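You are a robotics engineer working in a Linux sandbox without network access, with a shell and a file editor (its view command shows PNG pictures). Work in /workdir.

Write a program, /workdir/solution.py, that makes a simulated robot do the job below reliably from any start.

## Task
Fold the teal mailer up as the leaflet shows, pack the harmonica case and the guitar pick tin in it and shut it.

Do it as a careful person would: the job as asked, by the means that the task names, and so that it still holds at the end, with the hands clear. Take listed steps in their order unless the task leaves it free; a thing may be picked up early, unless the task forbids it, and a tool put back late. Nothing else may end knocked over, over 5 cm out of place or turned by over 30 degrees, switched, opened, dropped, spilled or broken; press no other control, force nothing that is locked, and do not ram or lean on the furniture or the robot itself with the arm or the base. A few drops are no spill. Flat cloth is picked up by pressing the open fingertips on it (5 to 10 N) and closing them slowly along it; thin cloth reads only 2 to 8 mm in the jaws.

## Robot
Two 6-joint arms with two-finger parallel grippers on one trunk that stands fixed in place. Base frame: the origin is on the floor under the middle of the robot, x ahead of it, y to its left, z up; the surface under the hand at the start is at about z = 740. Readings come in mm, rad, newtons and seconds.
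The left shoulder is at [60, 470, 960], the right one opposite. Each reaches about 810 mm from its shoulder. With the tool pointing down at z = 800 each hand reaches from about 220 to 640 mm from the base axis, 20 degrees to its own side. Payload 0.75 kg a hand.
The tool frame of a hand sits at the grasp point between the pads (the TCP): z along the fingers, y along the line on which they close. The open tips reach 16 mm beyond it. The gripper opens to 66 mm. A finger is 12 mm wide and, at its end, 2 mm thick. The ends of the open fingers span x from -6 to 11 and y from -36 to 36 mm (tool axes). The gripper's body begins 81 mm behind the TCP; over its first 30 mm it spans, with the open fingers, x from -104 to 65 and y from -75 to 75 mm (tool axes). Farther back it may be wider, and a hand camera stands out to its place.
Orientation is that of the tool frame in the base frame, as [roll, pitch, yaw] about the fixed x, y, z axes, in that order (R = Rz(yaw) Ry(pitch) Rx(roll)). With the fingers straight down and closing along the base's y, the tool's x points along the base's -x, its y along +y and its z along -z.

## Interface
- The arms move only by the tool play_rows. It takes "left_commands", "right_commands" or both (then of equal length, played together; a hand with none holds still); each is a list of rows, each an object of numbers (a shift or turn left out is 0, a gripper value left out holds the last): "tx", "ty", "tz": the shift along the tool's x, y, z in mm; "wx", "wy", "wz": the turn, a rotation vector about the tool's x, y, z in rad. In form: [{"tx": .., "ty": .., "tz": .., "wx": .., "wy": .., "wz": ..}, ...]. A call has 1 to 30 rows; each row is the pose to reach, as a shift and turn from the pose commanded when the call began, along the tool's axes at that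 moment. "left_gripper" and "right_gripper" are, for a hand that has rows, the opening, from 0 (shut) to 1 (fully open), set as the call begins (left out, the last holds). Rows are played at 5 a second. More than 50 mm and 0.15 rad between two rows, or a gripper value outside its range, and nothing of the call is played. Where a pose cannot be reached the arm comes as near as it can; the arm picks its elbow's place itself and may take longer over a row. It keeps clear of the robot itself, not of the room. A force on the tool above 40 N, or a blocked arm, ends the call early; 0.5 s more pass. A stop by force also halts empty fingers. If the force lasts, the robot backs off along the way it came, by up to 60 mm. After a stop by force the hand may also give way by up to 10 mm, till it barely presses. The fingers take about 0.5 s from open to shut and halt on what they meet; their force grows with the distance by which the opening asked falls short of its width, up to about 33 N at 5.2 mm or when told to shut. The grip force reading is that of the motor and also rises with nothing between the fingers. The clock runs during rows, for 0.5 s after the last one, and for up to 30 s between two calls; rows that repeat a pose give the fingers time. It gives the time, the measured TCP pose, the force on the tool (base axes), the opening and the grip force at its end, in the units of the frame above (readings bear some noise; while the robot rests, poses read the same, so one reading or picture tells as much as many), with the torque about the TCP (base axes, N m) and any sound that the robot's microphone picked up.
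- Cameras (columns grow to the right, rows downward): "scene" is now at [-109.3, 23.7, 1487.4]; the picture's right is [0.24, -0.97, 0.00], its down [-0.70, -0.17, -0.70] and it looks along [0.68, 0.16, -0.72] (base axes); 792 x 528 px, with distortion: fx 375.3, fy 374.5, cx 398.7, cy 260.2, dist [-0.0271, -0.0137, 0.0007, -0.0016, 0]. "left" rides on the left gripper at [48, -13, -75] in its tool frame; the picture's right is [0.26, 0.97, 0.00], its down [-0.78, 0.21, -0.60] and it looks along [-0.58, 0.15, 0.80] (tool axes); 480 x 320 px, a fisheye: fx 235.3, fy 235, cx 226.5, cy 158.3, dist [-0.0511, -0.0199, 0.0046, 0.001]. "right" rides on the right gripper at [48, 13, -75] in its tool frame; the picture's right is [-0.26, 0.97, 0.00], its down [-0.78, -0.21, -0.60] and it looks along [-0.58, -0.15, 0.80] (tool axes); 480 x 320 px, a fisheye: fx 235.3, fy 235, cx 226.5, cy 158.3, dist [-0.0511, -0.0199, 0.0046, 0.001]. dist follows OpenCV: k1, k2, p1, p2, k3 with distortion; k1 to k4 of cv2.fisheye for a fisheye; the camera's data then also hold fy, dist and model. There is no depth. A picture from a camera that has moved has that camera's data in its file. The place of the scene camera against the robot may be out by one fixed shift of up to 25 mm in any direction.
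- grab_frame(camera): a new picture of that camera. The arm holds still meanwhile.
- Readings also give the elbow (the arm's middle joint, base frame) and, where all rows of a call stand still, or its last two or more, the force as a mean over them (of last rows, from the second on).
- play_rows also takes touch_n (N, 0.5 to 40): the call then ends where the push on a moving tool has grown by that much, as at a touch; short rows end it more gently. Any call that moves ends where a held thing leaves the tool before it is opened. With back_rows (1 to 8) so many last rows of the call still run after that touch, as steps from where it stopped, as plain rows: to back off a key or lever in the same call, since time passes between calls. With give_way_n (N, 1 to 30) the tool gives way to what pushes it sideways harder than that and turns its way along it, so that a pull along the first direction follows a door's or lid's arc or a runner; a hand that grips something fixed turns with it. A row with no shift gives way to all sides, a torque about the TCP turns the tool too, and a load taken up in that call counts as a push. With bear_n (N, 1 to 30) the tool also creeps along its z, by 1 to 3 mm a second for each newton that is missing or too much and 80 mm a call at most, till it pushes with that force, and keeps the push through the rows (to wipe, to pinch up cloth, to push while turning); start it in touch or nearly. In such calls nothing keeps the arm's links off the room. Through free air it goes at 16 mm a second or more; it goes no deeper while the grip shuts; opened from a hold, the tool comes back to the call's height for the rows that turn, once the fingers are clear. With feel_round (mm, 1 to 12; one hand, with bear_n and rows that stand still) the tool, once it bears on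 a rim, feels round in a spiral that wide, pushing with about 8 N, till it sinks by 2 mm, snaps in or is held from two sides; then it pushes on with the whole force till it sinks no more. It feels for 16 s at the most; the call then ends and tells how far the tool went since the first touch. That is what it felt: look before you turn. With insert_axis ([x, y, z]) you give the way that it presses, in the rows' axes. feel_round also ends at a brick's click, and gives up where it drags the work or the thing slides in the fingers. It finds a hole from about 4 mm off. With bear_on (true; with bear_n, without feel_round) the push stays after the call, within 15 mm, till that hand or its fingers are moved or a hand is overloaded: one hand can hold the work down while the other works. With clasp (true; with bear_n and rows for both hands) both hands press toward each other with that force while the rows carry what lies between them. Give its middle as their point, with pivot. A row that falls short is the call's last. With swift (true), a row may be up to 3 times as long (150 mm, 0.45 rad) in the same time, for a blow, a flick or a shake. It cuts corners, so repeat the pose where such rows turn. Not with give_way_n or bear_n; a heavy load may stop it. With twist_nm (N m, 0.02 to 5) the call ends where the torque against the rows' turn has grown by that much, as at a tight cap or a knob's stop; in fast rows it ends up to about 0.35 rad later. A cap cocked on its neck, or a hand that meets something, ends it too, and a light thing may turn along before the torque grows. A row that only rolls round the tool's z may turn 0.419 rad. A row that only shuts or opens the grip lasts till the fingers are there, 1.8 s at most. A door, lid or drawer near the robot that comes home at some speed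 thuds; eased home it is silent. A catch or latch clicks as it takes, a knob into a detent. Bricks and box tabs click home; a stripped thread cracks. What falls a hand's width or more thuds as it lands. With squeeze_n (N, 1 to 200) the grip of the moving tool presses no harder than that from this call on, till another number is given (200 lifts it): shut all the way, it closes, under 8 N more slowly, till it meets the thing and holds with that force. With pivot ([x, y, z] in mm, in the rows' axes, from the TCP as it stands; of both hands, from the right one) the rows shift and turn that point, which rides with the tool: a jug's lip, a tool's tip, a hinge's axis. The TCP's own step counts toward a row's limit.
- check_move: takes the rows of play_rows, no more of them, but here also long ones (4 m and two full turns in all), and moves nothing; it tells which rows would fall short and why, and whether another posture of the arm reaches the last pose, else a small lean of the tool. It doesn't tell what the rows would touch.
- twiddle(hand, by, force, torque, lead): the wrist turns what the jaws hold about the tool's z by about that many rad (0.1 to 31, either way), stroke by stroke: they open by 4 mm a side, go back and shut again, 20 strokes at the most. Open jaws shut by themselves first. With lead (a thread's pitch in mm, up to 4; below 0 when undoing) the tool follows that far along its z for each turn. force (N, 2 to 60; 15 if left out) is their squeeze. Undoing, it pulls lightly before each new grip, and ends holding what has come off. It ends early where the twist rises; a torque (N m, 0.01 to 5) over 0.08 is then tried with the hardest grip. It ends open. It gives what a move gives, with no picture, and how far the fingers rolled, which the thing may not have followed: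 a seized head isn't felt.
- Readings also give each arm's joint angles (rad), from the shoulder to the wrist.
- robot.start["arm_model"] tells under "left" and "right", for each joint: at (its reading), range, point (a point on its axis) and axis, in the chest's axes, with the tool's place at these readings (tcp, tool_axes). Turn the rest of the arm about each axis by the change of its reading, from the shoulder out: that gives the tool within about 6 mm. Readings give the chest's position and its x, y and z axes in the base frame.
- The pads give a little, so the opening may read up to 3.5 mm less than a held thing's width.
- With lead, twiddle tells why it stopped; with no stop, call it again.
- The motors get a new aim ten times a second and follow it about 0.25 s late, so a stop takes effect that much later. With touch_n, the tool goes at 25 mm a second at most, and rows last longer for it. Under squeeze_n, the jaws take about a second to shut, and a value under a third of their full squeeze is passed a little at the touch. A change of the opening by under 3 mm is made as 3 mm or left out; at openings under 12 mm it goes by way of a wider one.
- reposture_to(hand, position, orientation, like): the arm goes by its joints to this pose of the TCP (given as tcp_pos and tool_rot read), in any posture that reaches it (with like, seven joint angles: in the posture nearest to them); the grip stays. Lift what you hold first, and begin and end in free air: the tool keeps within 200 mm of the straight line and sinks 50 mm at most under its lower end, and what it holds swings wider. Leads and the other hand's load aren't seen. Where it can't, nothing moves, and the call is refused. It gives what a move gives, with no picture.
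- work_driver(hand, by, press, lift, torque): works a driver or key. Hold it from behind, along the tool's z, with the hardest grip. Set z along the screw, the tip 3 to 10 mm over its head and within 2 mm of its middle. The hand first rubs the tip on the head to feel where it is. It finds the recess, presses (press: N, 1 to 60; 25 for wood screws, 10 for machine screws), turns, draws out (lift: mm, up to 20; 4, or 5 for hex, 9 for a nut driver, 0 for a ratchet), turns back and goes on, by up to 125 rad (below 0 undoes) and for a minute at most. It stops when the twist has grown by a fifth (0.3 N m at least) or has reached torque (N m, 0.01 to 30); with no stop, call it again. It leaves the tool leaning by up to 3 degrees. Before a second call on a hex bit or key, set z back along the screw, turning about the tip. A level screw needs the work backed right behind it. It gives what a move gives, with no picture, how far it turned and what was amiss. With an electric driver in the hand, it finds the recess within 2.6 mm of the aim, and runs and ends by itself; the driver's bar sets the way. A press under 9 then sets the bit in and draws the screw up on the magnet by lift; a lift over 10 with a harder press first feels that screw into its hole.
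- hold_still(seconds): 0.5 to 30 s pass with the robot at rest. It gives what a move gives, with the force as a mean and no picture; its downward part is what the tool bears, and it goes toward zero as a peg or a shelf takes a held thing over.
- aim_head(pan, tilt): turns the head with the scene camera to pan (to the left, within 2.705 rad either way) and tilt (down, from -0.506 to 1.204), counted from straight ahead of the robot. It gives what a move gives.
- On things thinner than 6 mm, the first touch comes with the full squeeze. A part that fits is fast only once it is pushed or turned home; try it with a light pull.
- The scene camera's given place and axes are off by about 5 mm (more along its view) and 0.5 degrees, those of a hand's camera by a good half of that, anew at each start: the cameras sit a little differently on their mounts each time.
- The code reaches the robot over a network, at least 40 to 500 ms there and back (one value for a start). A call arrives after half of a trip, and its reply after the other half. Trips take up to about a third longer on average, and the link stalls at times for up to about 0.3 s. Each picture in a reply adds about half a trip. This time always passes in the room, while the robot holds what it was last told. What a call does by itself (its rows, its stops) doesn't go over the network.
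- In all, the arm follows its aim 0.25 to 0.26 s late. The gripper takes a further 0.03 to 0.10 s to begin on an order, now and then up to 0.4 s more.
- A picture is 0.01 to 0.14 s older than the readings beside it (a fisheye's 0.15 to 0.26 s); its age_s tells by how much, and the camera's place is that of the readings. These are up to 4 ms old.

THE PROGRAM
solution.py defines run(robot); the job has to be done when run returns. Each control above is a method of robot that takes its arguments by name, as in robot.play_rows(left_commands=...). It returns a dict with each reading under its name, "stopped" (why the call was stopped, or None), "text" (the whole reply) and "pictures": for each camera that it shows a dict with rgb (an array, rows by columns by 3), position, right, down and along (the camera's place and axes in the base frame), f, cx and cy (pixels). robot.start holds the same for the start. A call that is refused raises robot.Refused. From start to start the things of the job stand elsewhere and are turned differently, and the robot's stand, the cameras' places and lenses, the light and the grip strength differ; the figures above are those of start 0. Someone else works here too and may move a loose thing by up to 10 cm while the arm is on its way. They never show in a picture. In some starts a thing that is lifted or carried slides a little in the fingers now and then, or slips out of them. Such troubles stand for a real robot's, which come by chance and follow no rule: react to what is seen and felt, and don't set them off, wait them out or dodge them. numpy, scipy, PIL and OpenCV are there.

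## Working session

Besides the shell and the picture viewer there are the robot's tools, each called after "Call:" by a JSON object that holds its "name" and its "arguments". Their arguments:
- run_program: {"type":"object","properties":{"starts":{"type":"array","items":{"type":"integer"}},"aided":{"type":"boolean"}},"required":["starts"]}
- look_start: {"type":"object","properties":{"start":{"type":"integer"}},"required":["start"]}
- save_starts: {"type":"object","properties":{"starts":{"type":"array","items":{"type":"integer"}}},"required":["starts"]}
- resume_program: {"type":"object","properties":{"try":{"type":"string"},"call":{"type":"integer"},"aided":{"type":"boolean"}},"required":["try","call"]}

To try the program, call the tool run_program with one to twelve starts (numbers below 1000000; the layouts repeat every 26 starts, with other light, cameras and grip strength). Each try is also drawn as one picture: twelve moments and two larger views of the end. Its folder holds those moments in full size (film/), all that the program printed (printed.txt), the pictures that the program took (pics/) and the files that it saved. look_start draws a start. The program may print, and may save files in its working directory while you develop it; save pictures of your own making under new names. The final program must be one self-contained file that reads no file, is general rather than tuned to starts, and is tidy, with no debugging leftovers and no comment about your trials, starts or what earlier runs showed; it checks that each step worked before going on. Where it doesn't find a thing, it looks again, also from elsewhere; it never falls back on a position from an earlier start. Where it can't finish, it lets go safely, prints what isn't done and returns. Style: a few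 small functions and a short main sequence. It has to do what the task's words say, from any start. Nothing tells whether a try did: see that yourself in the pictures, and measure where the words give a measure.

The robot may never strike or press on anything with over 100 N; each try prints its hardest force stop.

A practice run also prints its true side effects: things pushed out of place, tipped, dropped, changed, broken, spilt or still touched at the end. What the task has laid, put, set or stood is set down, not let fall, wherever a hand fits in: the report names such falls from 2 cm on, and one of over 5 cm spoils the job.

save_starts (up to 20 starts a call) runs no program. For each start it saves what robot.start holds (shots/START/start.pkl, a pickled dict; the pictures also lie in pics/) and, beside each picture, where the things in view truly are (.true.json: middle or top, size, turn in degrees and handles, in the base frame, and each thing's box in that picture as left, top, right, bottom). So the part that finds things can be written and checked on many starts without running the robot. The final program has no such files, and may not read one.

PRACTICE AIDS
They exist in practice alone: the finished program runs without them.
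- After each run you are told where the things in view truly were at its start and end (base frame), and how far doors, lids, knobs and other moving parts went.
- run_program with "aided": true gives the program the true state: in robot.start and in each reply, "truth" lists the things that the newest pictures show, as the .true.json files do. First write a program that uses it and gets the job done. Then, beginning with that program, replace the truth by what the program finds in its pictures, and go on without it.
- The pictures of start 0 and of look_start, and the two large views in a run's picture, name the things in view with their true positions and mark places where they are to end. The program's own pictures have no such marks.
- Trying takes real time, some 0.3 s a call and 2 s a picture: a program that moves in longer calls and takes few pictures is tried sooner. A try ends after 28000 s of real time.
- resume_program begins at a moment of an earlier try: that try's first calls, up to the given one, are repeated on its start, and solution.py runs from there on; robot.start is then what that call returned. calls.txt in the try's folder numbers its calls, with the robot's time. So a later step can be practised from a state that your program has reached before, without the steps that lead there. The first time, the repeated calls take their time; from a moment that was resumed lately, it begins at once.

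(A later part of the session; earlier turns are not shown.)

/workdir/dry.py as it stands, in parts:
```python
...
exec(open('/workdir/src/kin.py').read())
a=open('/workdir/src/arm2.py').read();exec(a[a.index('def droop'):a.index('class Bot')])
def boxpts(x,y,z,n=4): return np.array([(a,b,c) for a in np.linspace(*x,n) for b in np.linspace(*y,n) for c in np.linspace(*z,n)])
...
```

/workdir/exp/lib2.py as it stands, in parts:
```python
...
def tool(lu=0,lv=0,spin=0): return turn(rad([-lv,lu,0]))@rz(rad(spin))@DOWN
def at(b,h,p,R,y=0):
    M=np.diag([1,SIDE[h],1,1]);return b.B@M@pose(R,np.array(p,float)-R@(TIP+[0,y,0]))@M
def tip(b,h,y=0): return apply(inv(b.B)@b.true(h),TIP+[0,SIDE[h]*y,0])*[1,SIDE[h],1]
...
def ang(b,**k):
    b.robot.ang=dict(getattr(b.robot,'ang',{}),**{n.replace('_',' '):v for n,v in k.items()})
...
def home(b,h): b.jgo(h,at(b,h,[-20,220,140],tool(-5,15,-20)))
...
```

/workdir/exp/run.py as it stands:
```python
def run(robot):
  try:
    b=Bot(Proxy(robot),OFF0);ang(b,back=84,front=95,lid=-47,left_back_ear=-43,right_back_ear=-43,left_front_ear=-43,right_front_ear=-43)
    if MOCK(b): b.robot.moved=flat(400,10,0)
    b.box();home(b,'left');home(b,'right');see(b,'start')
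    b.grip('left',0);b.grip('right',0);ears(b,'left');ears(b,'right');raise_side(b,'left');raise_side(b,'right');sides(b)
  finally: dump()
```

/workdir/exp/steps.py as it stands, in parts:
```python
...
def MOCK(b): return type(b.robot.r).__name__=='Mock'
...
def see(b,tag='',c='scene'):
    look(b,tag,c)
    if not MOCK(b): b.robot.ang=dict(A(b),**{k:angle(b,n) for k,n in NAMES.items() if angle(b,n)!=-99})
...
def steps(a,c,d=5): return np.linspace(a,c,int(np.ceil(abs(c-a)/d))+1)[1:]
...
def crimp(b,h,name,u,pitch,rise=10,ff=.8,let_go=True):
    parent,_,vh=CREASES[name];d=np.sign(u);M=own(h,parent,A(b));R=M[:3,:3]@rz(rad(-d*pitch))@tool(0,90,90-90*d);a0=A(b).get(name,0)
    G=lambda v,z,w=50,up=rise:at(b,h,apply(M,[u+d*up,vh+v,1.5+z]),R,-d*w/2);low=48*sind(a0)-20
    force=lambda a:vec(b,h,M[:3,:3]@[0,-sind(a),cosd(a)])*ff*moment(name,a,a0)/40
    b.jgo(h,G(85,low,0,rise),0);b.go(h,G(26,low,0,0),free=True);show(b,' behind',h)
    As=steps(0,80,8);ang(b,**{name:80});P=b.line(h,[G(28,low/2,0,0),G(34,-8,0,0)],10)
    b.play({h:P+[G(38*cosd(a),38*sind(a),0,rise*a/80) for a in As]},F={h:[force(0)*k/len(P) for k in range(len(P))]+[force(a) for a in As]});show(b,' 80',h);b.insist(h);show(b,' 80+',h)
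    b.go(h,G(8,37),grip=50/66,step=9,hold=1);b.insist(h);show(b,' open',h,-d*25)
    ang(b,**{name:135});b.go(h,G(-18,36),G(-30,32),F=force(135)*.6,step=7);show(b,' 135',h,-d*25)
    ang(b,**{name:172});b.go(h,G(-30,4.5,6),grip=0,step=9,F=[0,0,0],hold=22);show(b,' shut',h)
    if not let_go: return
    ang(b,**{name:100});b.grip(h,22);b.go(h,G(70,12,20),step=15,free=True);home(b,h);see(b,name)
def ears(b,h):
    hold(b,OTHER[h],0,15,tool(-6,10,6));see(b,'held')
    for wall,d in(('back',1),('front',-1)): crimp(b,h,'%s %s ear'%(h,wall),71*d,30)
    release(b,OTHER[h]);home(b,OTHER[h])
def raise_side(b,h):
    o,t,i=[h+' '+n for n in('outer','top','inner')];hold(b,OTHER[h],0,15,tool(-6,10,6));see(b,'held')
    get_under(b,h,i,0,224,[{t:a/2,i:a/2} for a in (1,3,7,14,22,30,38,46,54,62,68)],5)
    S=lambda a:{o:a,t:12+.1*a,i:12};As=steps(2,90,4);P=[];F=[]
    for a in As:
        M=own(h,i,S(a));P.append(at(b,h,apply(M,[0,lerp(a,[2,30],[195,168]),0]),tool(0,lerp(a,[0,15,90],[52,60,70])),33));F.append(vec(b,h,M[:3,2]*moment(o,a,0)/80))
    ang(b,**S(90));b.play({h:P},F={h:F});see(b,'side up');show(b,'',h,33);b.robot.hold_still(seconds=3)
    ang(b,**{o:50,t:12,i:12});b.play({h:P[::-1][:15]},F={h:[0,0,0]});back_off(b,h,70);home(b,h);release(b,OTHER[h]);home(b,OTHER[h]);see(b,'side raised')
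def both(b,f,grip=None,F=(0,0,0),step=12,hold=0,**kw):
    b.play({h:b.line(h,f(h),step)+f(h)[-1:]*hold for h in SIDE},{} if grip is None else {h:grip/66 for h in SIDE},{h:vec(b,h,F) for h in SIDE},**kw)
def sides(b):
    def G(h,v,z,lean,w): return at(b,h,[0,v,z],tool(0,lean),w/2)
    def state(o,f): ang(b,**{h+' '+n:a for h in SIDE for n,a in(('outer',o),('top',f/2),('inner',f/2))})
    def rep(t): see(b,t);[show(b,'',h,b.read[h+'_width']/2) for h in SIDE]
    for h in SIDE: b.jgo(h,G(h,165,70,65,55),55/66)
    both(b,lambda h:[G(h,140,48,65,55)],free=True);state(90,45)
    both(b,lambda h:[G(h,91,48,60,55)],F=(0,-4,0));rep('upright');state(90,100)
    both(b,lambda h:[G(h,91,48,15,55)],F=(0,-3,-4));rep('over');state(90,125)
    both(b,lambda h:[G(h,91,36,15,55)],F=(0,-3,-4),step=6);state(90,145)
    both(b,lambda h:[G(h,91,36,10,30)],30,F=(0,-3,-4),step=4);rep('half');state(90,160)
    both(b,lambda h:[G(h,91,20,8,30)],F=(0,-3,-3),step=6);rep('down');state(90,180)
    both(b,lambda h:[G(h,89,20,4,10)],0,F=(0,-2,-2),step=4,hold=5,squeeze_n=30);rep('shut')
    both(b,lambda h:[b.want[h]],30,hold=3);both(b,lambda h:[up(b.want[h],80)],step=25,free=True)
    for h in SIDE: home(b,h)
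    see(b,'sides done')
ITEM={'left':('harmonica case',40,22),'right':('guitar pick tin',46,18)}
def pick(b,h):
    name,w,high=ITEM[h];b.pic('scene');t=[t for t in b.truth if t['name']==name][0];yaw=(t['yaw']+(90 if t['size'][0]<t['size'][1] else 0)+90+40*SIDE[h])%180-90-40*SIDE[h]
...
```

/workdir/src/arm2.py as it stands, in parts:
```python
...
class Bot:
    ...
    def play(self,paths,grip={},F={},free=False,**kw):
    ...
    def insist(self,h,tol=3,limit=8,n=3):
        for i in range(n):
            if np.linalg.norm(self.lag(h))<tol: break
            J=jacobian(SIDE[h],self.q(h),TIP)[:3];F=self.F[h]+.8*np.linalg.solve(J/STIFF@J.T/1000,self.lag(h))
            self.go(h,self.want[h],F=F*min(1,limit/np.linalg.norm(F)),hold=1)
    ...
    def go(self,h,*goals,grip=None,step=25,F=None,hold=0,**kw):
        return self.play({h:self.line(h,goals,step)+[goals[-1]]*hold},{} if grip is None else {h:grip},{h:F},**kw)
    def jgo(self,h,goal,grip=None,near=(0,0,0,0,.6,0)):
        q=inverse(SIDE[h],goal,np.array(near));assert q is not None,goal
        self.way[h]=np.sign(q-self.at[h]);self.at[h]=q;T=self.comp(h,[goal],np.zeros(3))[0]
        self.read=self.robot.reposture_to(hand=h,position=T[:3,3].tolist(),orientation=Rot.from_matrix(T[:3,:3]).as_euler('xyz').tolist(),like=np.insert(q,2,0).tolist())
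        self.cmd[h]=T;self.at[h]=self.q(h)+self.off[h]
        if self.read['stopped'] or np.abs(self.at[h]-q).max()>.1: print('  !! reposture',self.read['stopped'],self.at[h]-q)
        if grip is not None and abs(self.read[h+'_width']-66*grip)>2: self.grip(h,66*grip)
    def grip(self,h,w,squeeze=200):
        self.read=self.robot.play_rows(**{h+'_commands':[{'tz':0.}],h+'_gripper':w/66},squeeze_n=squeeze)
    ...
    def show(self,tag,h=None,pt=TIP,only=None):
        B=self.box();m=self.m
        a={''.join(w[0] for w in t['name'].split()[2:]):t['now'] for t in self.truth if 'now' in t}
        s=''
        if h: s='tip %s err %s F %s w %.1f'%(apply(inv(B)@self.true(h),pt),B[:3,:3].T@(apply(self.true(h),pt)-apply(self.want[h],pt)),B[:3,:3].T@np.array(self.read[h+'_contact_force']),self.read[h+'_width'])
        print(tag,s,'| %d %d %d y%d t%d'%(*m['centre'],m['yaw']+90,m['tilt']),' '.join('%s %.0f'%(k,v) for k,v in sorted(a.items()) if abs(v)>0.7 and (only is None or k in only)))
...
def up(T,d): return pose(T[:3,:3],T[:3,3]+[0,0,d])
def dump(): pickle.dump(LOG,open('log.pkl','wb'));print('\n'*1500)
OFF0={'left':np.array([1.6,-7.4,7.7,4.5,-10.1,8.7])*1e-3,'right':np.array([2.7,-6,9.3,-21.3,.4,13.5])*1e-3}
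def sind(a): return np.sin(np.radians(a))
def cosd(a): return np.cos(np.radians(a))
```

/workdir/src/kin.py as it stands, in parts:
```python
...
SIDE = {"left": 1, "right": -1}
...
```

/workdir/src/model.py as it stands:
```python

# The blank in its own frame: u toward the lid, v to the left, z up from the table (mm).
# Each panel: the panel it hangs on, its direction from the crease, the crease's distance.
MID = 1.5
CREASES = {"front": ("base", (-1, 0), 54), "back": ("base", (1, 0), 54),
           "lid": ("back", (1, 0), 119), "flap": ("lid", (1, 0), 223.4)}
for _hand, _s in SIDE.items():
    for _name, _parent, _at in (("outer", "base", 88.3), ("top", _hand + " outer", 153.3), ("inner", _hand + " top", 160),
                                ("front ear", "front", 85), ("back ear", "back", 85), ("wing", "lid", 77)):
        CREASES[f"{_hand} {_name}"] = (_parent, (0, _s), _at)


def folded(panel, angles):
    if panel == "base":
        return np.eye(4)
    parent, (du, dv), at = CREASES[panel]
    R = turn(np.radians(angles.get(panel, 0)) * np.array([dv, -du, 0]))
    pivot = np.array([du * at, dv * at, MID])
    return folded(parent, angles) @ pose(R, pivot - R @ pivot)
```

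```bash
cd /workdir && ./last | cut -c1-200 | grep -v "^  File\|^    "
```

```text
/workdir/runs/035_start0
start  | 411 11 741 y-6 t0 lbe -43 lfe -27 llw -1 lwt 1 rbe -43 rfe -27
held  | 412 12 741 y-6 t0 bw 84 fw 89 l -47 lbe -43 lfe -27 rbe -43 rfe -27
 behind tip [105.5 108.8   9.2] err [-2.9 -2.2 -3.6] F [-5.4  0.7  2.9] w 0.0 | 412 12 741 y-6 t0 bw 84 fw 89 l -47 lbe -43 lfe -27 llw -1 lwt 1 rbe -43 rfe -27
 80 tip [14.8 87.2 30.7] err [-4.8 -4.4 -1.6] F [ 4.7 -0.6 -3.3] w 0.0 | 412 12 741 y-6 t0 bw 89 fw 89 l -46 lbe 93 lfe -27 llw -1 lwt 1 rbe -43 rfe -27
 80+ tip [18.  90.6 32.4] err [-1.6 -1.   0.2] F [ 4.5 -0.8 -4. ] w 0.0 | 412 12 741 y-6 t0 bw 88 fw 89 l -46 lbe 87 lfe -27 llw -1 lwt 1 rbe -43 rfe -27
 open tip [19.  93.2 34.5] err [-0.   0.3  2.3] F [-4.1  0.9  2. ] w 49.5 | 413 12 741 y-6 t0 bw 85 fw 89 l -46 lbe 48 lfe -27 llw -1 lwt 1 rbe -43 rfe -27
 135 tip [24.3 54.1 32.3] err [ 0.3 -0.8  0.6] F [-4.   2.1  1.8] w 49.5 | 413 12 741 y-6 t0 bw 84 fw 89 l -45 lbe 48 lfe -27 llw 2 lwt 1 rbe -43 rfe -27
 shut tip [57.2 53.3 29.8] err [0.9 0.2 1.3] F [-5.2  2.3  4.4] w 2.0 | 412 13 741 y-5 t0 bw 85 fw 89 l -30 lbe 8 lfe -27 llw 10 lwt 1 rbe -43 rfe -27
left back ear  | 412 13 741 y-5 t0 bw 84 fw 89 l -39 lbe 23 lfe -27 rbe -43 rfe -27
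 behind tip [-95.9 111.8  17.1] err [-0.2  0.8 -0.8] F [-2.   0.3  2.2] w 0.0 | 412 13 741 y-5 t0 bw 84 fw 89 l -39 lbe 23 lfe -27 lwt 1 rbe -43 rfe -27
 80 tip [-19.5  90.3  28.7] err [-2.5 -1.3 -0.3] F [-2.1  2.5  2.7] w 0.0 | 412 13 741 y-5 t0 bw 84 fw 92 l -39 lbe 23 lfe 87 lwt 1 rbe -43 rfe -27
 80+ tip [-19.5  90.3  28.7] err [-2.5 -1.3 -0.3] F [-2.1  2.5  2.7] w 0.0 | 412 13 741 y-5 t0 bw 84 fw 92 l -39 lbe 23 lfe 87 lwt 1 rbe -43 rfe -27
 open tip [-18.4  91.4  28.2] err [-1.  -1.6 -0.8] F [ 3.  -1.2 -3.3] w 49.5 | 412 13 741 y-5 t0 bw 84 fw 90 l -39 lbe 23 lfe 43 lwt 1 rbe -43 rfe -27
 135 tip [-30.2  47.8  28.7] err [-7.8 -7.2 -0.3] F [-2.   2.   1.8] w 49.5 | 412 13 741 y-5 t0 bw 84 fw 88 l -39 lbe 23 lfe 40 lwt 1 rbe -43 rfe -27
 shut tip [-54.   48.8  27.7] err [-3.2 -5.4 -0.8] F [ 4.8 -7.2 -0.2] w 2.0 | 410 14 741 y-5 t0 bw 84 fw 87 l -40 lbe 23 lfe 11 lwt 1 rbe -43 rfe -27
left front ear  | 410 14 741 y-5 t0 bw 84 fw 85 l -40 lbe 23 lfe 26 rbe -43 rfe -27
held  | 412 12 741 y-5 t0 bw 84 fw 85 l -40 lbe 23 lfe 26 lwt 1 rbe -43 rfe -27
 behind tip [ 106.  -109.8   12.1] err [-2.5  1.2 -0.8] F [-3.  -2.7  2.1] w 0.0 | 412 12 741 y-5 t0 bw 84 fw 85 l -40 lbe 23 lfe 26 lwt 1 rbe -43
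 80 tip [ 17.3 -88.3  32.5] err [-2.3  3.3  0.2] F [ 0.9 -0.5 -1.9] w 0.0 | 412 12 741 y-5 t0 bw 87 fw 85 l -41 lbe 23 lfe 26 rbe 96 rfe -27
 80+ tip [ 19.6 -90.5  33. ] err [-0.   1.1  0.7] F [-0.  -1.1 -2.3] w 0.0 | 412 12 741 y-5 t0 bw 86 fw 85 l -41 lbe 23 lfe 26 rbe 93 rfe -27
 open tip [ 18.2 -93.1  31.5] err [-1.8 -0.1 -0.7] F [-2.9 -2.1  2.4] w 49.9 | 412 12 741 y-5 t0 bw 85 fw 85 l -41 lbe 23 lfe 26 rbe 50 rfe -27
 135 tip [ 26.9 -58.   30.1] err [ 1.9 -3.  -1.6] F [-3.  -3.5  2. ] w 49.9 | 412 12 741 y-5 t0 bw 82 fw 85 l -41 lbe 23 lfe 26 lwt 1 rbe 46 rfe -27
 shut tip [ 57.4 -59.   26.1] err [ 1.  -3.1 -2.4] F [-4.  -4.9  2.9] w 2.0 | 411 13 741 y-5 t0 bw 84 fw 85 l -34 lbe 23 lfe 26 lwt 1 rbe 8 rfe -27 rlw 10
right back ear  | 411 13 741 y-5 t0 bw 84 fw 85 l -39 lbe 23 lfe 26 lwt 1 rbe 24 rfe -27
 behind tip [ -97.4 -110.2   14.2] err [-0.5  0.8 -0.6] F [-1.  -2.4  1.6] w 0.0 | 411 13 741 y-5 t0 bw 84 fw 85 l -39 lbe 23 lfe 26 lwt 1 rbe 24 rfe -26
 80 tip [-20.1 -92.   30.2] err [-1.  -0.4 -1.6] F [-1.9 -2.8  1.7] w 0.0 | 411 13 741 y-5 t0 bw 84 fw 90 l -39 lbe 23 lfe 26 rbe 24 rfe 91
 80+ tip [-20.1 -92.   30.2] err [-1.  -0.4 -1.6] F [-1.9 -2.8  1.7] w 0.0 | 411 13 741 y-5 t0 bw 84 fw 90 l -39 lbe 23 lfe 26 rbe 24 rfe 91
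 open tip [-19.8 -90.7  33.3] err [-0.3  2.3  1.6] F [ 2.7  1.9 -3.5] w 49.9 | 411 13 741 y-5 t0 bw 84 fw 89 l -39 lbe 23 lfe 26 lwt 1 rbe 24 rfe 45
 135 tip [-33.9 -52.4  28.5] err [-9.4  2.6 -2.8] F [-2.7 -1.9  1.8] w 49.9 | 411 13 741 y-5 t0 bw 84 fw 84 l -39 lbe 23 lfe 26 lwt 1 rbe 24 rfe 37
 shut tip [-56.  -52.   29.3] err [-2.   1.9  0.8] F [ 3.2  6.7 -1. ] w 2.0 | 410 12 741 y-5 t0 bw 84 fw 84 l -40 lbe 23 lfe 26 lwt 1 rbe 24 rfe 12
right front ear  | 410 12 741 y-5 t0 bw 84 fw 83 l -40 lbe 23 lfe 26 lwt 1 rbe 24 rfe 28
held  | 410 12 741 y-5 t0 bw 84 fw 83 l -40 lbe 23 lfe 26 rbe 24 rfe 28
flick e [-1.2 -1.9  1. ] tip [ -3.8 183.5  61.3] err [-2.6  1.2 -3.7] F [-3.5  5.   0.7] w 65.9 | 410 12 741 y-5 t0 bw 84 fw 83 l -40 lbe 23 lfe 26 liw 21 low 6 lwt 39 rbe 24 rfe 28
 probe tip [  0.3 205.5   2.9] err [0.3 1.5 0.4] F [-2.3  1.1  3. ] w 65.9 | 410 12 741 y-5 t0 bw 80 fw 81 l -40 lbe 24 lfe 26 liw 5 lwt 14 rbe 24 rfe 28
side up  | 410 12 741 y-5 t0 bw 50 fw 52 l -40 lbe 78 lfe 77 liw 17 low 44 lwt 90 rbe 24 rfe 28
 tip [-0.3 79.5 83. ] err [-0.3 -3.3  2.7] F [-3.7  3.6  4.8] w 65.5 | 410 12 741 y-5 t0 bw 50 fw 52 l -40 lbe 78 lfe 77 liw 17 low 44 lwt 90 rbe 24 rfe 28
side raised  | 409 11 741 y-5 t0 lbe 39 lfe 40 liw 7 low 19 lwt 51 rbe 24 rfe 28
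held  | 410 10 741 y-5 t0 bw 64 fw 70 l -40 lbe 39 lfe 40 liw 7 low 19 lwt 51 rbe 24 rfe 28
flick e [0.6 2.1 0.6] tip [   0.5 -191.3   61. ] err [-0.1 -5.  -3.6] F [-4.2 -7.2  4.9] w 65.9 | 410 10 741 y-5 t0 bw 64 fw 70 lbe 39 lfe 40 low 19 lwt 51 rbe 24 rfe 28 riw 22 rwt 40
 probe tip [   6.3 -212.4    2.2] err [ 6.3 -8.4 -0.3] F [-3.3 -5.4  5.9] w 65.5 | 410 10 741 y-5 t0 bw 64 fw 70 l -40 lbe 39 lfe 40 low 19 lwt 51 rbe 24 rfe 28 riw 5 rwt 14
side up  | 410 10 741 y-5 t0 bw 55 fw 60 lbe 39 lfe 39 liw 7 low 19 lwt 51 rbe 94 rfe 94 riw 9 row 92 rwt 27
 tip [ -1.  -84.4  78.4] err [-1.  -1.6 -1.9] F [-2.5 -4.7  3.6] w 65.9 | 410 10 741 y-5 t0 bw 55 fw 60 lbe 39 lfe 39 liw 7 low 19 lwt 51 rbe 94 rfe 94 riw 9 row 92 rwt 27
side raised  | 410 10 741 y-5 t0 lbe 39 lfe 39 liw 7 low 19 lwt 51 rbe 60 rfe 66 riw 8 row 43 rwt 20
upright  | 409 -11 741 y-4 t0 bw 50 fw 50 lbe 39 lfe 44 liw 17 low 4 lwt 106 rbe 155 rfe 155 riw -14 row 118 rwt -32
 tip [ -1.5 103.4  64.4] err [-2.6 -8.4 16.1] F [-4.5  3.9  7.9] w 54.2 | 409 -11 741 y-4 t0 bw 50 fw 50 lbe 39 lfe 44 liw 17 low 4 lwt 106 rbe 155 rfe 155 riw -14 row 118 rwt -32
 tip [ -3.5 -67.4  52. ] err [-1.5  2.2  3.3] F [-4.  -7.8  8.5] w 53.4 | 409 -11 741 y-4 t0 bw 50 fw 50 lbe 39 lfe 44 liw 17 low 4 lwt 106 rbe 155 rfe 155 riw -14 row 118 rwt -32
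over  | 407 -12 741 y-3 t0 bw 48 fw 50 lbe 38 lfe 39 liw 7 low 8 lwt 58 rbe 122 rfe 124 riw 7 row 108 rwt 9
 tip [-10.2  83.2  40.9] err [-13.8  -8.8  -7.1] F [-3.9  2.7  1.3] w 55.0 | 407 -12 741 y-3 t0 bw 48 fw 50 lbe 38 lfe 39 liw 7 low 8 lwt 58 rbe 122 rfe 124 riw 7 row 108 rwt 9
 tip [ -4.6 -74.4  56.3] err [-5.  15.5  8.3] F [ 0.5  0.4 12.4] w 55.0 | 407 -12 741 y-3 t0 bw 48 fw 50 lbe 38 lfe 39 liw 7 low 8 lwt 58 rbe 122 rfe 124 riw 7 row 108 rwt 9
half  | 414 14 741 y-6 t0 bw 60 fw 68 lbe 38 lfe 39 liw 7 low 9 lwt 57 rbe 102 rfe 108 riw -12 row 96 rwt -24
 tip [-19.1  56.5  29.7] err [-10.1  -7.6  -6.3] F [-4.8  3.3  0.4] w 29.6 | 414 14 741 y-6 t0 bw 60 fw 68 lbe 38 lfe 39 liw 7 low 9 lwt 57 rbe 102 rfe 108 riw -12 row 96 rwt -24
 tip [  -5.2 -109.8   38.7] err [-5.7  7.8  2.7] F [-3.3 -5.   9.5] w 30.4 | 414 14 741 y-6 t0 bw 60 fw 68 lbe 38 lfe 39 liw 7 low 9 lwt 57 rbe 102 rfe 108 riw -12 row 96 rwt -24
down  | 416 18 741 y-7 t0 bw 52 fw 53 lbe 38 lfe 39 liw 7 low 9 lwt 57 rbe 158 rfe 160 riw -31 row 119 rwt -28
 tip [-11.4  76.5  16.4] err [ -8.4 -10.1  -3.7] F [ 0.5 -1.   2.1] w 29.6 | 416 18 741 y-7 t0 bw 52 fw 53 lbe 38 lfe 39 liw 7 low 9 lwt 57 rbe 158 rfe 160 riw -31 row 119 rwt -28
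 tip [ -2.  -86.8  31.5] err [-2.1  8.5 11.5] F [-5.8 -9.8 17.8] w 30.4 | 416 18 741 y-7 t0 bw 52 fw 53 lbe 38 lfe 39 liw 7 low 9 lwt 57 rbe 158 rfe 160 riw -31 row 119 rwt -28
shut  | 416 18 741 y-7 t0 bw 48 fw 49 lbe 38 lfe 39 liw 7 low 9 lwt 57 rbe 134 rfe 137 riw -15 row 112 rwt -24
 tip [-6.8 77.8 16. ] err [-6.8 -6.2 -4.4] F [-2.4  2.7  1.3] w 0.0 | 416 18 741 y-7 t0 bw 48 fw 49 lbe 38 lfe 39 liw 7 low 9 lwt 57 rbe 134 rfe 137 riw -15 row 112 rwt -24
 tip [ -2.9 -76.6  40.1] err [-2.9 12.8 20.2] F [-2.3 -4.6 25.5] w 10.9 | 416 18 741 y-7 t0 bw 48 fw 49 lbe 38 lfe 39 liw 7 low 9 lwt 57 rbe 134 rfe 137 riw -15 row 112 rwt -24
sides done  | 408 78 770 y-27 t32 fw 72 lbe 38 lfe 35 liw 7 low 9 lwt 57 rbe 88 rfe 91 riw -10 row 64 rwt -3
```

```bash
cd /workdir && python3 - <<'E'
s=open('exp/steps.py').read()
i=s.index("    b.jgo(h,G(85,low,0,rise),0)");j=s.index("    ang(b,**{name:135})")
s=s[:i]+'''    b.jgo(h,G(85,low,0,rise),0);b.go(h,G(26,low,0,0),free=True)
    ang(b,**{name:10});b.go(h,G(28,low/2-10,0,0),G(33,-20,0,0),step=10,F=force(0)*.7);b.grip(h,50);As=steps(8,80,8);ang(b,**{name:80})
    b.play({h:[G(38*cosd(a),38*sind(a),50,rise*a/80) for a in As]},F={h:[force(a) for a in As]});b.insist(h);show(b,' 80+',h,-d*25)
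'''+s[j:]
s=s.replace("show(b,' shut',h)\n","show(b,' shut',h);assert MOCK(b) or 4.5<b.read[h+'_width']<10\n")
open('exp/steps.py','w').write(s)
s=open('src/arm2.py').read()
s=s.replace("print('\\n'*1500)","print('\\n'*3000)")
open('src/arm2.py','w').write(s)
E
./mk src/kin.py src/model.py src/arm2.py exp/lib2.py exp/steps.py exp/run.py
```

```text
(no output)
```

Call:
{"name": "resume_program", "arguments": {"try": "033_start0", "call": 130, "aided": true}}

```text
start 0: the program crashed; ended at 467 s after 141 calls; force stops 1, the hardest at 49 N; side effects: parcel right side is still touched; parcel left side is still touched; parcel left inner is still touched; picture: runs/036_start0/film.png
truly, at the start (base frame, mm): teal mailer middle [358.0, 16.0, 741.0], turned -89.0 degrees; harmonica case middle [367.0, 301.0, 751.0], turned -97.0 degrees; teal mailer inside top [362.0, 16.0, 743.0], turned -89.0 degrees; guitar pick tin middle [395.0, -320.0, 749.0], turned -50.0 degrees; teal mailer right inner wall middle [362.0, -176.0, 741.0], turned to 0.0 degrees (shut 90.0, open 0.0); teal mailer right wall top middle [361.0, -141.0, 741.0], turned to 0.0 degrees (shut 90.0, open 0.0); teal mailer left wall top middle [355.0, 173.0, 741.0], turned to 0.0 degrees (shut 90.0, open 0.0); teal mailer left outer wall middle [356.0, 137.0, 741.0], turned to -0.0 degrees (shut 90.0, open 0.0); teal mailer left front ear middle [271.0, 123.0, 741.0], turned to -0.0 degrees (shut 90.0, open 0.0); teal mailer left inner wall middle [354.0, 208.0, 741.0], turned to 0.0 degrees (shut 90.0, open 0.0); teal mailer right outer wall middle [361.0, -105.0, 741.0], turned to -0.0 degrees (shut 90.0, open 0.0); teal mailer right back ear middle [445.0, -91.0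, 741.0], turned to 0.0 degrees (shut 90.0, open 0.0); teal mailer left back ear middle [441.0, 127.0, 741.0], turned to 0.0 degrees (shut 90.0, open 0.0); teal mailer right front ear middle [275.0, -94.0, 741.0], turned to -0.0 degrees (shut 90.0, open 0.0); teal mailer front wall middle [272.0, 14.0, 741.0], turned to 0.0 degrees (shut 90.0, open 0.0); teal mailer back wall middle [445.0, 18.0, 741.0], turned to -0.0 degrees (shut 90.0, open 0.0)
truly, at the end (base frame, mm): teal mailer middle [440.0, 31.0, 742.0], turned -95.0 degrees; harmonica case middle [329.0, 420.0, 751.0], turned -110.0 degrees; teal mailer inside top [444.0, 31.0, 743.0], turned -95.0 degrees; guitar pick tin middle [330.0, -418.0, 751.0], turned -70.0 degrees; teal mailer left wall top middle [447.0, 116.0, 810.0], turned to 31.3 degrees (shut 90.0, open 0.0); teal mailer right wall top middle [434.0, -52.0, 810.0], turned to -1.9 degrees (shut 90.0, open 0.0); teal mailer left inner wall middle [446.0, 96.0, 786.0], turned to 112.4 degrees (shut 90.0, open 0.0); teal mailer left outer wall middle [448.0, 118.0, 775.0], turned to 91.5 degrees (shut 90.0, open 0.0); teal mailer right outer wall middle [433.0, -54.0, 774.0], turned to 94.1 degrees (shut 90.0, open 0.0); teal mailer right inner wall middle [434.0, -48.0, 845.0], turned to 4.1 degrees (shut 90.0, open 0.0); teal mailer left back ear middle [484.0, 110.0, 777.0], turned to 96.1 degrees (shut 90.0, open 0.0); teal mailer right front ear middle [393.0, -44.0, 778.0], turned to 103.9 degrees (shut 90.0, open 0.0); teal mailer right back ear middle [473.0, -47.0, 776.0], turned to 114.2 degrees (shut 90.0, open 0.0); teal mailer left front ear middle [407.0, 117.0, 779.0], turned to 94.8 degrees (shut 90.0, open 0.0); teal mailer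 back wall middle [501.0, 26.0, 774.0], turned to 78.4 degrees (shut 90.0, open 0.0); teal mailer front wall middle [377.0, 37.0, 773.0], turned to 73.1 degrees (shut 90.0, open 0.0)
truly, parts that move: teal mailer right inner wall turns from 90 (shut) to 0 (open) degrees: 0 at the start, -1.1 to 19.5 on the way, 4.1 at the end; teal mailer right wall top turns from 90 (shut) to 0 (open) degrees: 0 at the start, -14 to 41.3 on the way, -1.9 at the end; teal mailer left wall top turns from 90 (shut) to 0 (open) degrees: 0 at the start, -0.2 to 67.4 on the way, 31.3 at the end; teal mailer left outer wall turns from 90 (shut) to 0 (open) degrees: -0 at the start, -0 to 94.7 on the way, 91.5 at the end; teal mailer left front ear turns from 90 (shut) to 0 (open) degrees: -0 at the start, -26.6 to 172 on the way, 94.8 at the end; teal mailer left inner wall turns from 90 (shut) to 0 (open) degrees: 0 at the start, 0 to 119.8 on the way, 112.4 at the end; teal mailer right outer wall turns from 90 (shut) to 0 (open) degrees: -0 at the start, -0 to 98.3 on the way, 94.1 at the end; teal mailer right back ear turns from 90 (shut) to 0 (open) degrees: 0 at the start, -43.4 to 172 on the way, 114.2 at the end



































































































































































































































































































































































































































































































































































































































































































































































































































































































































































































































































































































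Traceback (most recent call last):
  File "solution.py", line 410, in run
    b.grip('left',0);b.grip('right',0);ears(b,'left');ears(b,'right');raise_side(b,'left');raise_side(b,'right');sides(b)
                                                                                                                 ~~~~~^^^
  File "solution.py", line 393, in sides
    both(b,lambda h:[G(h,89,20,4,10)],0,F=(0,-2,-2),step=4,hold=5,squeeze_n=30);rep('shut')
    ~~~~^^^^^^^^^^^^^^^^^^^^^^^^^^^^^^^^^^^^^^^^^^^^^^^^^^^^^^^^^^^^^^^^^^^^^^^
  File "solution.py", line 381, in both
    b.play({h:b.line(h,f(h),step)+f(h)[-1:]*hold for h in SIDE},{} if grip is None else {h:grip/66 for h in SIDE},{h:vec(b,h,F) for h in SIDE},**kw)
    ~~~~~~^^^^^^^^^^^^^^^^^^^^^^^^^^^^^^^^^^^^^^^^^^^^^^^^^^^^^^^^^^^^^^^^^^^^^^^^^^^^^^^^^^^^^^^^^^^^^^^^^^^^^^^^^^^^^^^^^^^^^^^^^^^^^^^^^^^^^^^^^^
  File "solution.py", line 176, in play
    if r['stopped']: raise RuntimeError(r['stopped'])
                     ^^^^^^^^^^^^^^^^^^^^^^^^^^^^^^^^
RuntimeError: stopped in row 1 (right hand): the force on the tool passed its limit at 49 N (the readings are from after the stop); the commanded pose is now the measured one
```

```bash
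cd /workdir && ./last | cut -c1-200 | grep -v "^  File\|^    "
```

```text
/workdir/runs/036_start0
start  | 411 11 741 y-6 t0 lbe -43 lfe -27 llw -1 lwt 1 rbe -43 rfe -27
held  | 412 12 741 y-6 t0 bw 84 fw 89 l -47 lbe -43 lfe -27 rbe -43 rfe -27
 80+ tip [19.5 90.9 32.3] err [-0.  -0.7  0.1] F [ 2.9 -0.3 -3.6] w 49.5 | 412 12 741 y-6 t0 bw 88 fw 89 l -46 lbe 87 lfe -27 llw -1 lwt 1 rbe -43 rfe -27
 135 tip [25.3 56.1 31.5] err [ 1.4  1.2 -0.1] F [-4.2  2.4  1.7] w 49.5 | 413 12 741 y-6 t0 bw 82 fw 89 l -44 lbe 135 lfe -27 llw 2 lwt 1 rbe -43 rfe -27
 shut tip [53.8 54.2 28.5] err [-0.5 -0.6 -0. ] F [-4.3  1.   2.5] w 6.2 | 413 12 741 y-6 t0 bw 87 fw 89 l -31 lbe 172 lfe -27 llw 8 lwt 1 rbe -43 rfe -27
left back ear  | 413 12 741 y-6 t0 bw 83 fw 89 l -39 lbe 100 lfe -27 rbe -43 rfe -27
 80+ tip [-18.   90.6  28.1] err [-1.  -1.  -0.9] F [-3.   3.1  1.9] w 49.9 | 413 12 741 y-6 t0 bw 83 fw 91 l -39 lbe 100 lfe 88 lwt 1 rbe -43 rfe -27
 135 tip [-27.2  51.1  29. ] err [-4.8 -3.9  0. ] F [-2.1  2.   2.7] w 49.9 | 413 12 741 y-6 t0 bw 83 fw 80 l -39 lbe 100 lfe 141 lwt 1 rbe -43 rfe -27
 shut tip [-52.5  50.4  28.9] err [-0.7 -3.7  0.3] F [ 7.4 -7.  -2.3] w 6.6 | 412 13 741 y-6 t0 bw 83 fw 86 l -40 lbe 100 lfe 172 lwt 1 rbe -43 rfe -27
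left front ear  | 412 13 741 y-6 t0 bw 83 fw 80 l -40 lbe 100 lfe 101 rbe -43 rfe -27
held  | 412 11 741 y-6 t0 bw 83 fw 80 l -40 lbe 100 lfe 101 llw 1 lwt 1 rbe -43 rfe -27
 80+ tip [ 21.1 -90.6  34.8] err [1.1 1.  2.1] F [-0.5 -1.  -1.2] w 50.3 | 412 11 741 y-6 t0 bw 87 fw 80 l -43 lbe 100 lfe 101 rbe 92 rfe -27
 135 tip [ 27.4 -57.1  30.2] err [ 2.1 -2.1 -1.9] F [-2.6 -2.6  2.9] w 48.4 | 412 11 741 y-6 t0 bw 80 fw 80 l -43 lbe 100 lfe 101 lwt 1 rbe 140 rfe -27 rlw 2
 shut tip [ 52.6 -58.6  25.1] err [-1.2 -1.5 -3.4] F [-2.7 -3.3  0.6] w 7.0 | 413 12 741 y-5 t0 bw 89 fw 80 l -43 lbe 100 lfe 101 lwt 1 rbe 172 rfe -27 rlw 4
right back ear  | 413 12 741 y-5 t0 bw 85 fw 80 l -42 lbe 100 lfe 101 llw 1 lwt 1 rbe 100 rfe -26
 80+ tip [-21.9 -92.2  34.9] err [ 0.  -0.6  0.2] F [-1.6 -2.3  2.5] w 49.9 | 413 12 741 y-5 t0 bw 85 fw 91 l -42 lbe 100 lfe 101 lwt 1 rbe 100 rfe 90
 135 tip [-31.8 -52.4  32.9] err [-4.5  2.6 -0.8] F [-1.5 -3.4  0.7] w 49.9 | 413 12 741 y-5 t0 bw 85 fw 78 l -42 lbe 100 lfe 101 lwt 1 rbe 100 rfe 146
 shut tip [-57.1 -53.8  29.5] err [-0.8  1.2  1.1] F [2.  5.9 0.4] w 7.0 | 412 12 741 y-5 t0 bw 85 fw 78 l -42 lbe 100 lfe 101 lwt 1 rbe 100 rfe 172
right front ear  | 412 12 741 y-5 t0 bw 85 fw 76 l -42 lbe 100 lfe 101 llw 1 lwt 1 rbe 100 rfe 100
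held  | 413 14 741 y-5 t0 bw 84 fw 76 l -42 lbe 100 lfe 101 rbe 100 rfe 100 rlw 1
flick e [-0.2 -1.7  1.1] tip [ -2.7 185.2  60.4] err [-2.4  1.7 -4.7] F [-4.7  4.8  1.4] w 65.9 | 413 13 741 y-5 t0 bw 84 fw 76 l -42 lbe 100 lfe 101 liw 18 llw 1 low 12 lwt 31 rbe 100 rfe 100
 probe tip [  5.1 214.2   2.8] err [5.2 9.2 0.3] F [-3.1  2.1  4.4] w 65.9 | 413 13 741 y-5 t0 bw 84 fw 76 l -42 lbe 100 lfe 101 liw 5 low 4 lwt 11 rbe 100 rfe 100
side up  | 413 13 741 y-5 t0 bw 84 fw 76 l -42 lbe 115 lfe 101 liw 6 llw 1 low 92 lwt 18 rbe 100 rfe 100
 tip [-3.9 82.6 78.8] err [-3.8 -1.2 -1.5] F [-4.9  4.9  3.8] w 65.9 | 413 13 741 y-5 t0 bw 84 fw 76 l -42 lbe 115 lfe 101 liw 6 llw 1 low 92 lwt 18 rbe 100 rfe 100
side raised  | 413 13 741 y-5 t0 lbe 100 lfe 101 liw 6 low 50 lwt 12 rbe 100 rfe 100 rlw 1
held  | 413 13 741 y-5 t0 bw 84 fw 76 l -42 lbe 100 lfe 101 liw 6 low 50 lwt 12 rbe 100 rfe 100
flick e [-0.9  1.7  0.5] tip [  -0.9 -191.6   61. ] err [-0.  -5.8 -3.5] F [-2.6 -5.9  2.6] w 65.9 | 413 13 741 y-5 t0 bw 84 fw 76 lbe 100 lfe 101 low 50 lwt 12 rbe 100 rfe 100 riw 20 rlw 1 rwt 41
 probe tip [   3.2 -208.8    2.4] err [ 3.2 -4.8 -0.1] F [-2.1 -2.5  2.5] w 65.9 | 413 13 741 y-5 t0 bw 84 fw 76 l -42 lbe 100 lfe 101 low 50 lwt 12 rbe 100 rfe 100 riw 4 rwt 15
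side up  | 413 13 741 y-5 t0 bw 84 fw 76 lbe 100 lfe 101 low 50 lwt 12 rbe 120 rfe 100 riw 7 rlw 1 row 92 rwt 27
 tip [ -4.1 -83.6  77.8] err [-4.1 -0.8 -2.5] F [-2.9 -5.5  3.9] w 65.5 | 413 13 741 y-5 t0 bw 84 fw 76 lbe 100 lfe 101 low 50 lwt 12 rbe 120 rfe 100 riw 7 rlw 1 row 92 rwt 27
side raised  | 413 14 741 y-5 t0 lbe 100 lfe 101 liw 6 low 50 lwt 12 rbe 100 rfe 100 riw 6 rlw 1 row 50 rwt 18
upright  | 417 25 745 y-5 t2 lbe 146 lfe 112 liw 14 low 95 lwt 30 rbe 103 rfe 100 riw -1 rlw 1 row 92 rwt -14
 tip [ 1.3 84.2 48.6] err [4.3 4.5 0.6] F [ 0.5  7.1 -1.3] w 55.0 | 417 25 745 y-5 t2 lbe 146 lfe 112 liw 14 low 95 lwt 30 rbe 103 rfe 100 riw -1 rlw 1 row 92 rwt -14
 tip [ -2.5 -93.5  60.4] err [ 0.5  8.4 11.7] F [-2.5 -4.3  9.2] w 53.4 | 417 25 745 y-5 t2 lbe 146 lfe 112 liw 14 low 95 lwt 30 rbe 103 rfe 100 riw -1 rlw 1 row 92 rwt -14
over  | 419 26 741 y-5 t0 bw 83 fw 75 lbe 136 lfe 110 liw 30 low 94 lwt 67 rbe 109 rfe 100 riw 4 row 92 rwt 2
 tip [-3.6 86.4 47. ] err [-1.7 -3.4 -1. ] F [-2.5  3.4  2.8] w 55.0 | 419 26 741 y-5 t0 bw 83 fw 75 lbe 136 lfe 110 liw 30 low 94 lwt 67 rbe 109 rfe 100 riw 4 row 92 rwt 2
 tip [ -6.7 -90.9  44.1] err [-4.8  1.4 -3.9] F [-0.7 -2.5  1.3] w 55.4 | 419 26 741 y-5 t0 bw 83 fw 75 lbe 136 lfe 110 liw 30 low 94 lwt 67 rbe 109 rfe 100 riw 4 row 92 rwt 2
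half  | 428 31 741 y-5 t0 bw 80 fw 75 lbe 119 lfe 108 liw 108 low 94 lwt 7 rbe 100 rfe 100 riw 6 row 89
 tip [-0.6 86.2 44.8] err [ 8.  -5.2  9.9] F [1.1 3.2 9.6] w 42.5 | 428 31 741 y-5 t0 bw 80 fw 75 lbe 119 lfe 108 liw 108 low 94 lwt 7 rbe 100 rfe 100 riw 6 row 89
 tip [ -3.7 -92.9  44.5] err [4.8 4.2 8.6] F [-0.5 -3.7 13.3] w 30.8 | 428 31 741 y-5 t0 bw 80 fw 75 lbe 119 lfe 108 liw 108 low 94 lwt 7 rbe 100 rfe 100 riw 6 row 89
down  | 431 32 741 y-5 t0 bw 79 fw 74 lbe 110 lfe 103 liw 120 low 94 rbe 153 rfe 131 riw 2 row 98 rwt -6
 tip [ 0.3 85.7 44.2] err [ 3.2 -8.7 24.9] F [-15.   14.2  29.8] w 39.4 | 431 32 741 y-5 t0 bw 79 fw 74 lbe 110 lfe 103 liw 120 low 94 rbe 153 rfe 131 riw 2 row 98 rwt -6
 tip [ -4.  -86.8  43.4] err [-1.1  6.9 23.6] F [-10.6 -17.2  29.1] w 32.8 | 431 32 741 y-5 t0 bw 79 fw 74 lbe 110 lfe 103 liw 120 low 94 rbe 153 rfe 131 riw 2 row 98 rwt -6
Traceback (most recent call last):
RuntimeError: stopped in row 1 (right hand): the force on the tool passed its limit at 49 N (the readings are from after the stop); the commanded pose is now the measured one
```

```bash
cd /workdir
python3 - <<'E'
s=open('exp/steps.py').read()
s=s.replace("ang(b,**{name:135});b.go(h,G(-18,36),G(-30,32),F=force(135)*.6,step=7);","b.go(h,G(-10,39),F=force(100),step=7);b.grip(h,36);ang(b,**{name:135});b.go(h,G(-20,34,36),G(-30,34,36),F=force(135)*[.3,.6,0],step=7);").replace("show(b,' 135',h,-d*25)","show(b,' 135',h,-d*18)")
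i=s.index('def sides(b):');j=s.index('ITEM=')
s=s[:i]+'''def sides(b):
    def G(h,v,z,lean,w): return at(b,h,[0,v,z],tool(0,lean),w/2)
    def state(o,f): ang(b,**{h+' '+n:a for h in SIDE for n,a in(('outer',o),('top',f/2),('inner',f/2))})
    def rep(t):
        see(b,t);print('   ',*['%s %s w %.1f'%(tip(b,h,b.read[h+'_width']/2),np.array(b.read[h+'_contact_force']),b.read[h+'_width']) for h in SIDE])
    for h in SIDE: b.jgo(h,G(h,225,60,65,55),55/66)
    both(b,lambda h:[G(h,200,42,65,55)],free=True);state(80,45)
    both(b,lambda h:[G(h,140,42,65,55),G(h,98,48,60,55)],F=(0,-3,0));rep('upright');state(85,100)
    both(b,lambda h:[G(h,95,48,15,55)],F=(0,-2,-4));rep('over');state(85,125)
    both(b,lambda h:[G(h,95,38,15,55)],F=(0,-2,-4),step=6);state(85,145)
    both(b,lambda h:[G(h,95,38,12,32)],32,F=(0,-2,-4),step=6,hold=1);rep('half');state(87,160)
    both(b,lambda h:[G(h,93,20,8,32)],F=(0,-2,-3),step=6);rep('down');state(90,180)
    both(b,lambda h:[G(h,89,20,4,10)],0,F=(0,-1,-1),step=6,hold=5);rep('shut')
    both(b,lambda h:[b.want[h]],30,hold=3);rep('open');both(b,lambda h:[up(b.want[h],80)],step=25,free=True)
    for h in SIDE: home(b,h)
    see(b,'sides done')
'''+s[j:]
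open('exp/steps.py','w').write(s)
s=open('exp/run.py').read()
s=s.replace("b.grip('left',0);b.grip('right',0);ears(b,'left');ears(b,'right');raise_side(b,'left');raise_side(b,'right');","")
open('exp/run.py','w').write(s)
E
./mk src/kin.py src/model.py src/arm2.py exp/lib2.py exp/steps.py exp/run.py; tail -22 runs/036_start0/calls.txt | head -12
```

```text
250 436.9 s play_rows
251 438.3 s play_rows
252 440.9 s reposture_to
253 442.0 s play_rows
254 443.6 s play_rows
255 445.3 s reposture_to
256 445.6 s grab_frame
257 448.0 s reposture_to
258 449.4 s play_rows
259 452.1 s reposture_to
260 453.3 s play_rows
261 454.7 s play_rows
```

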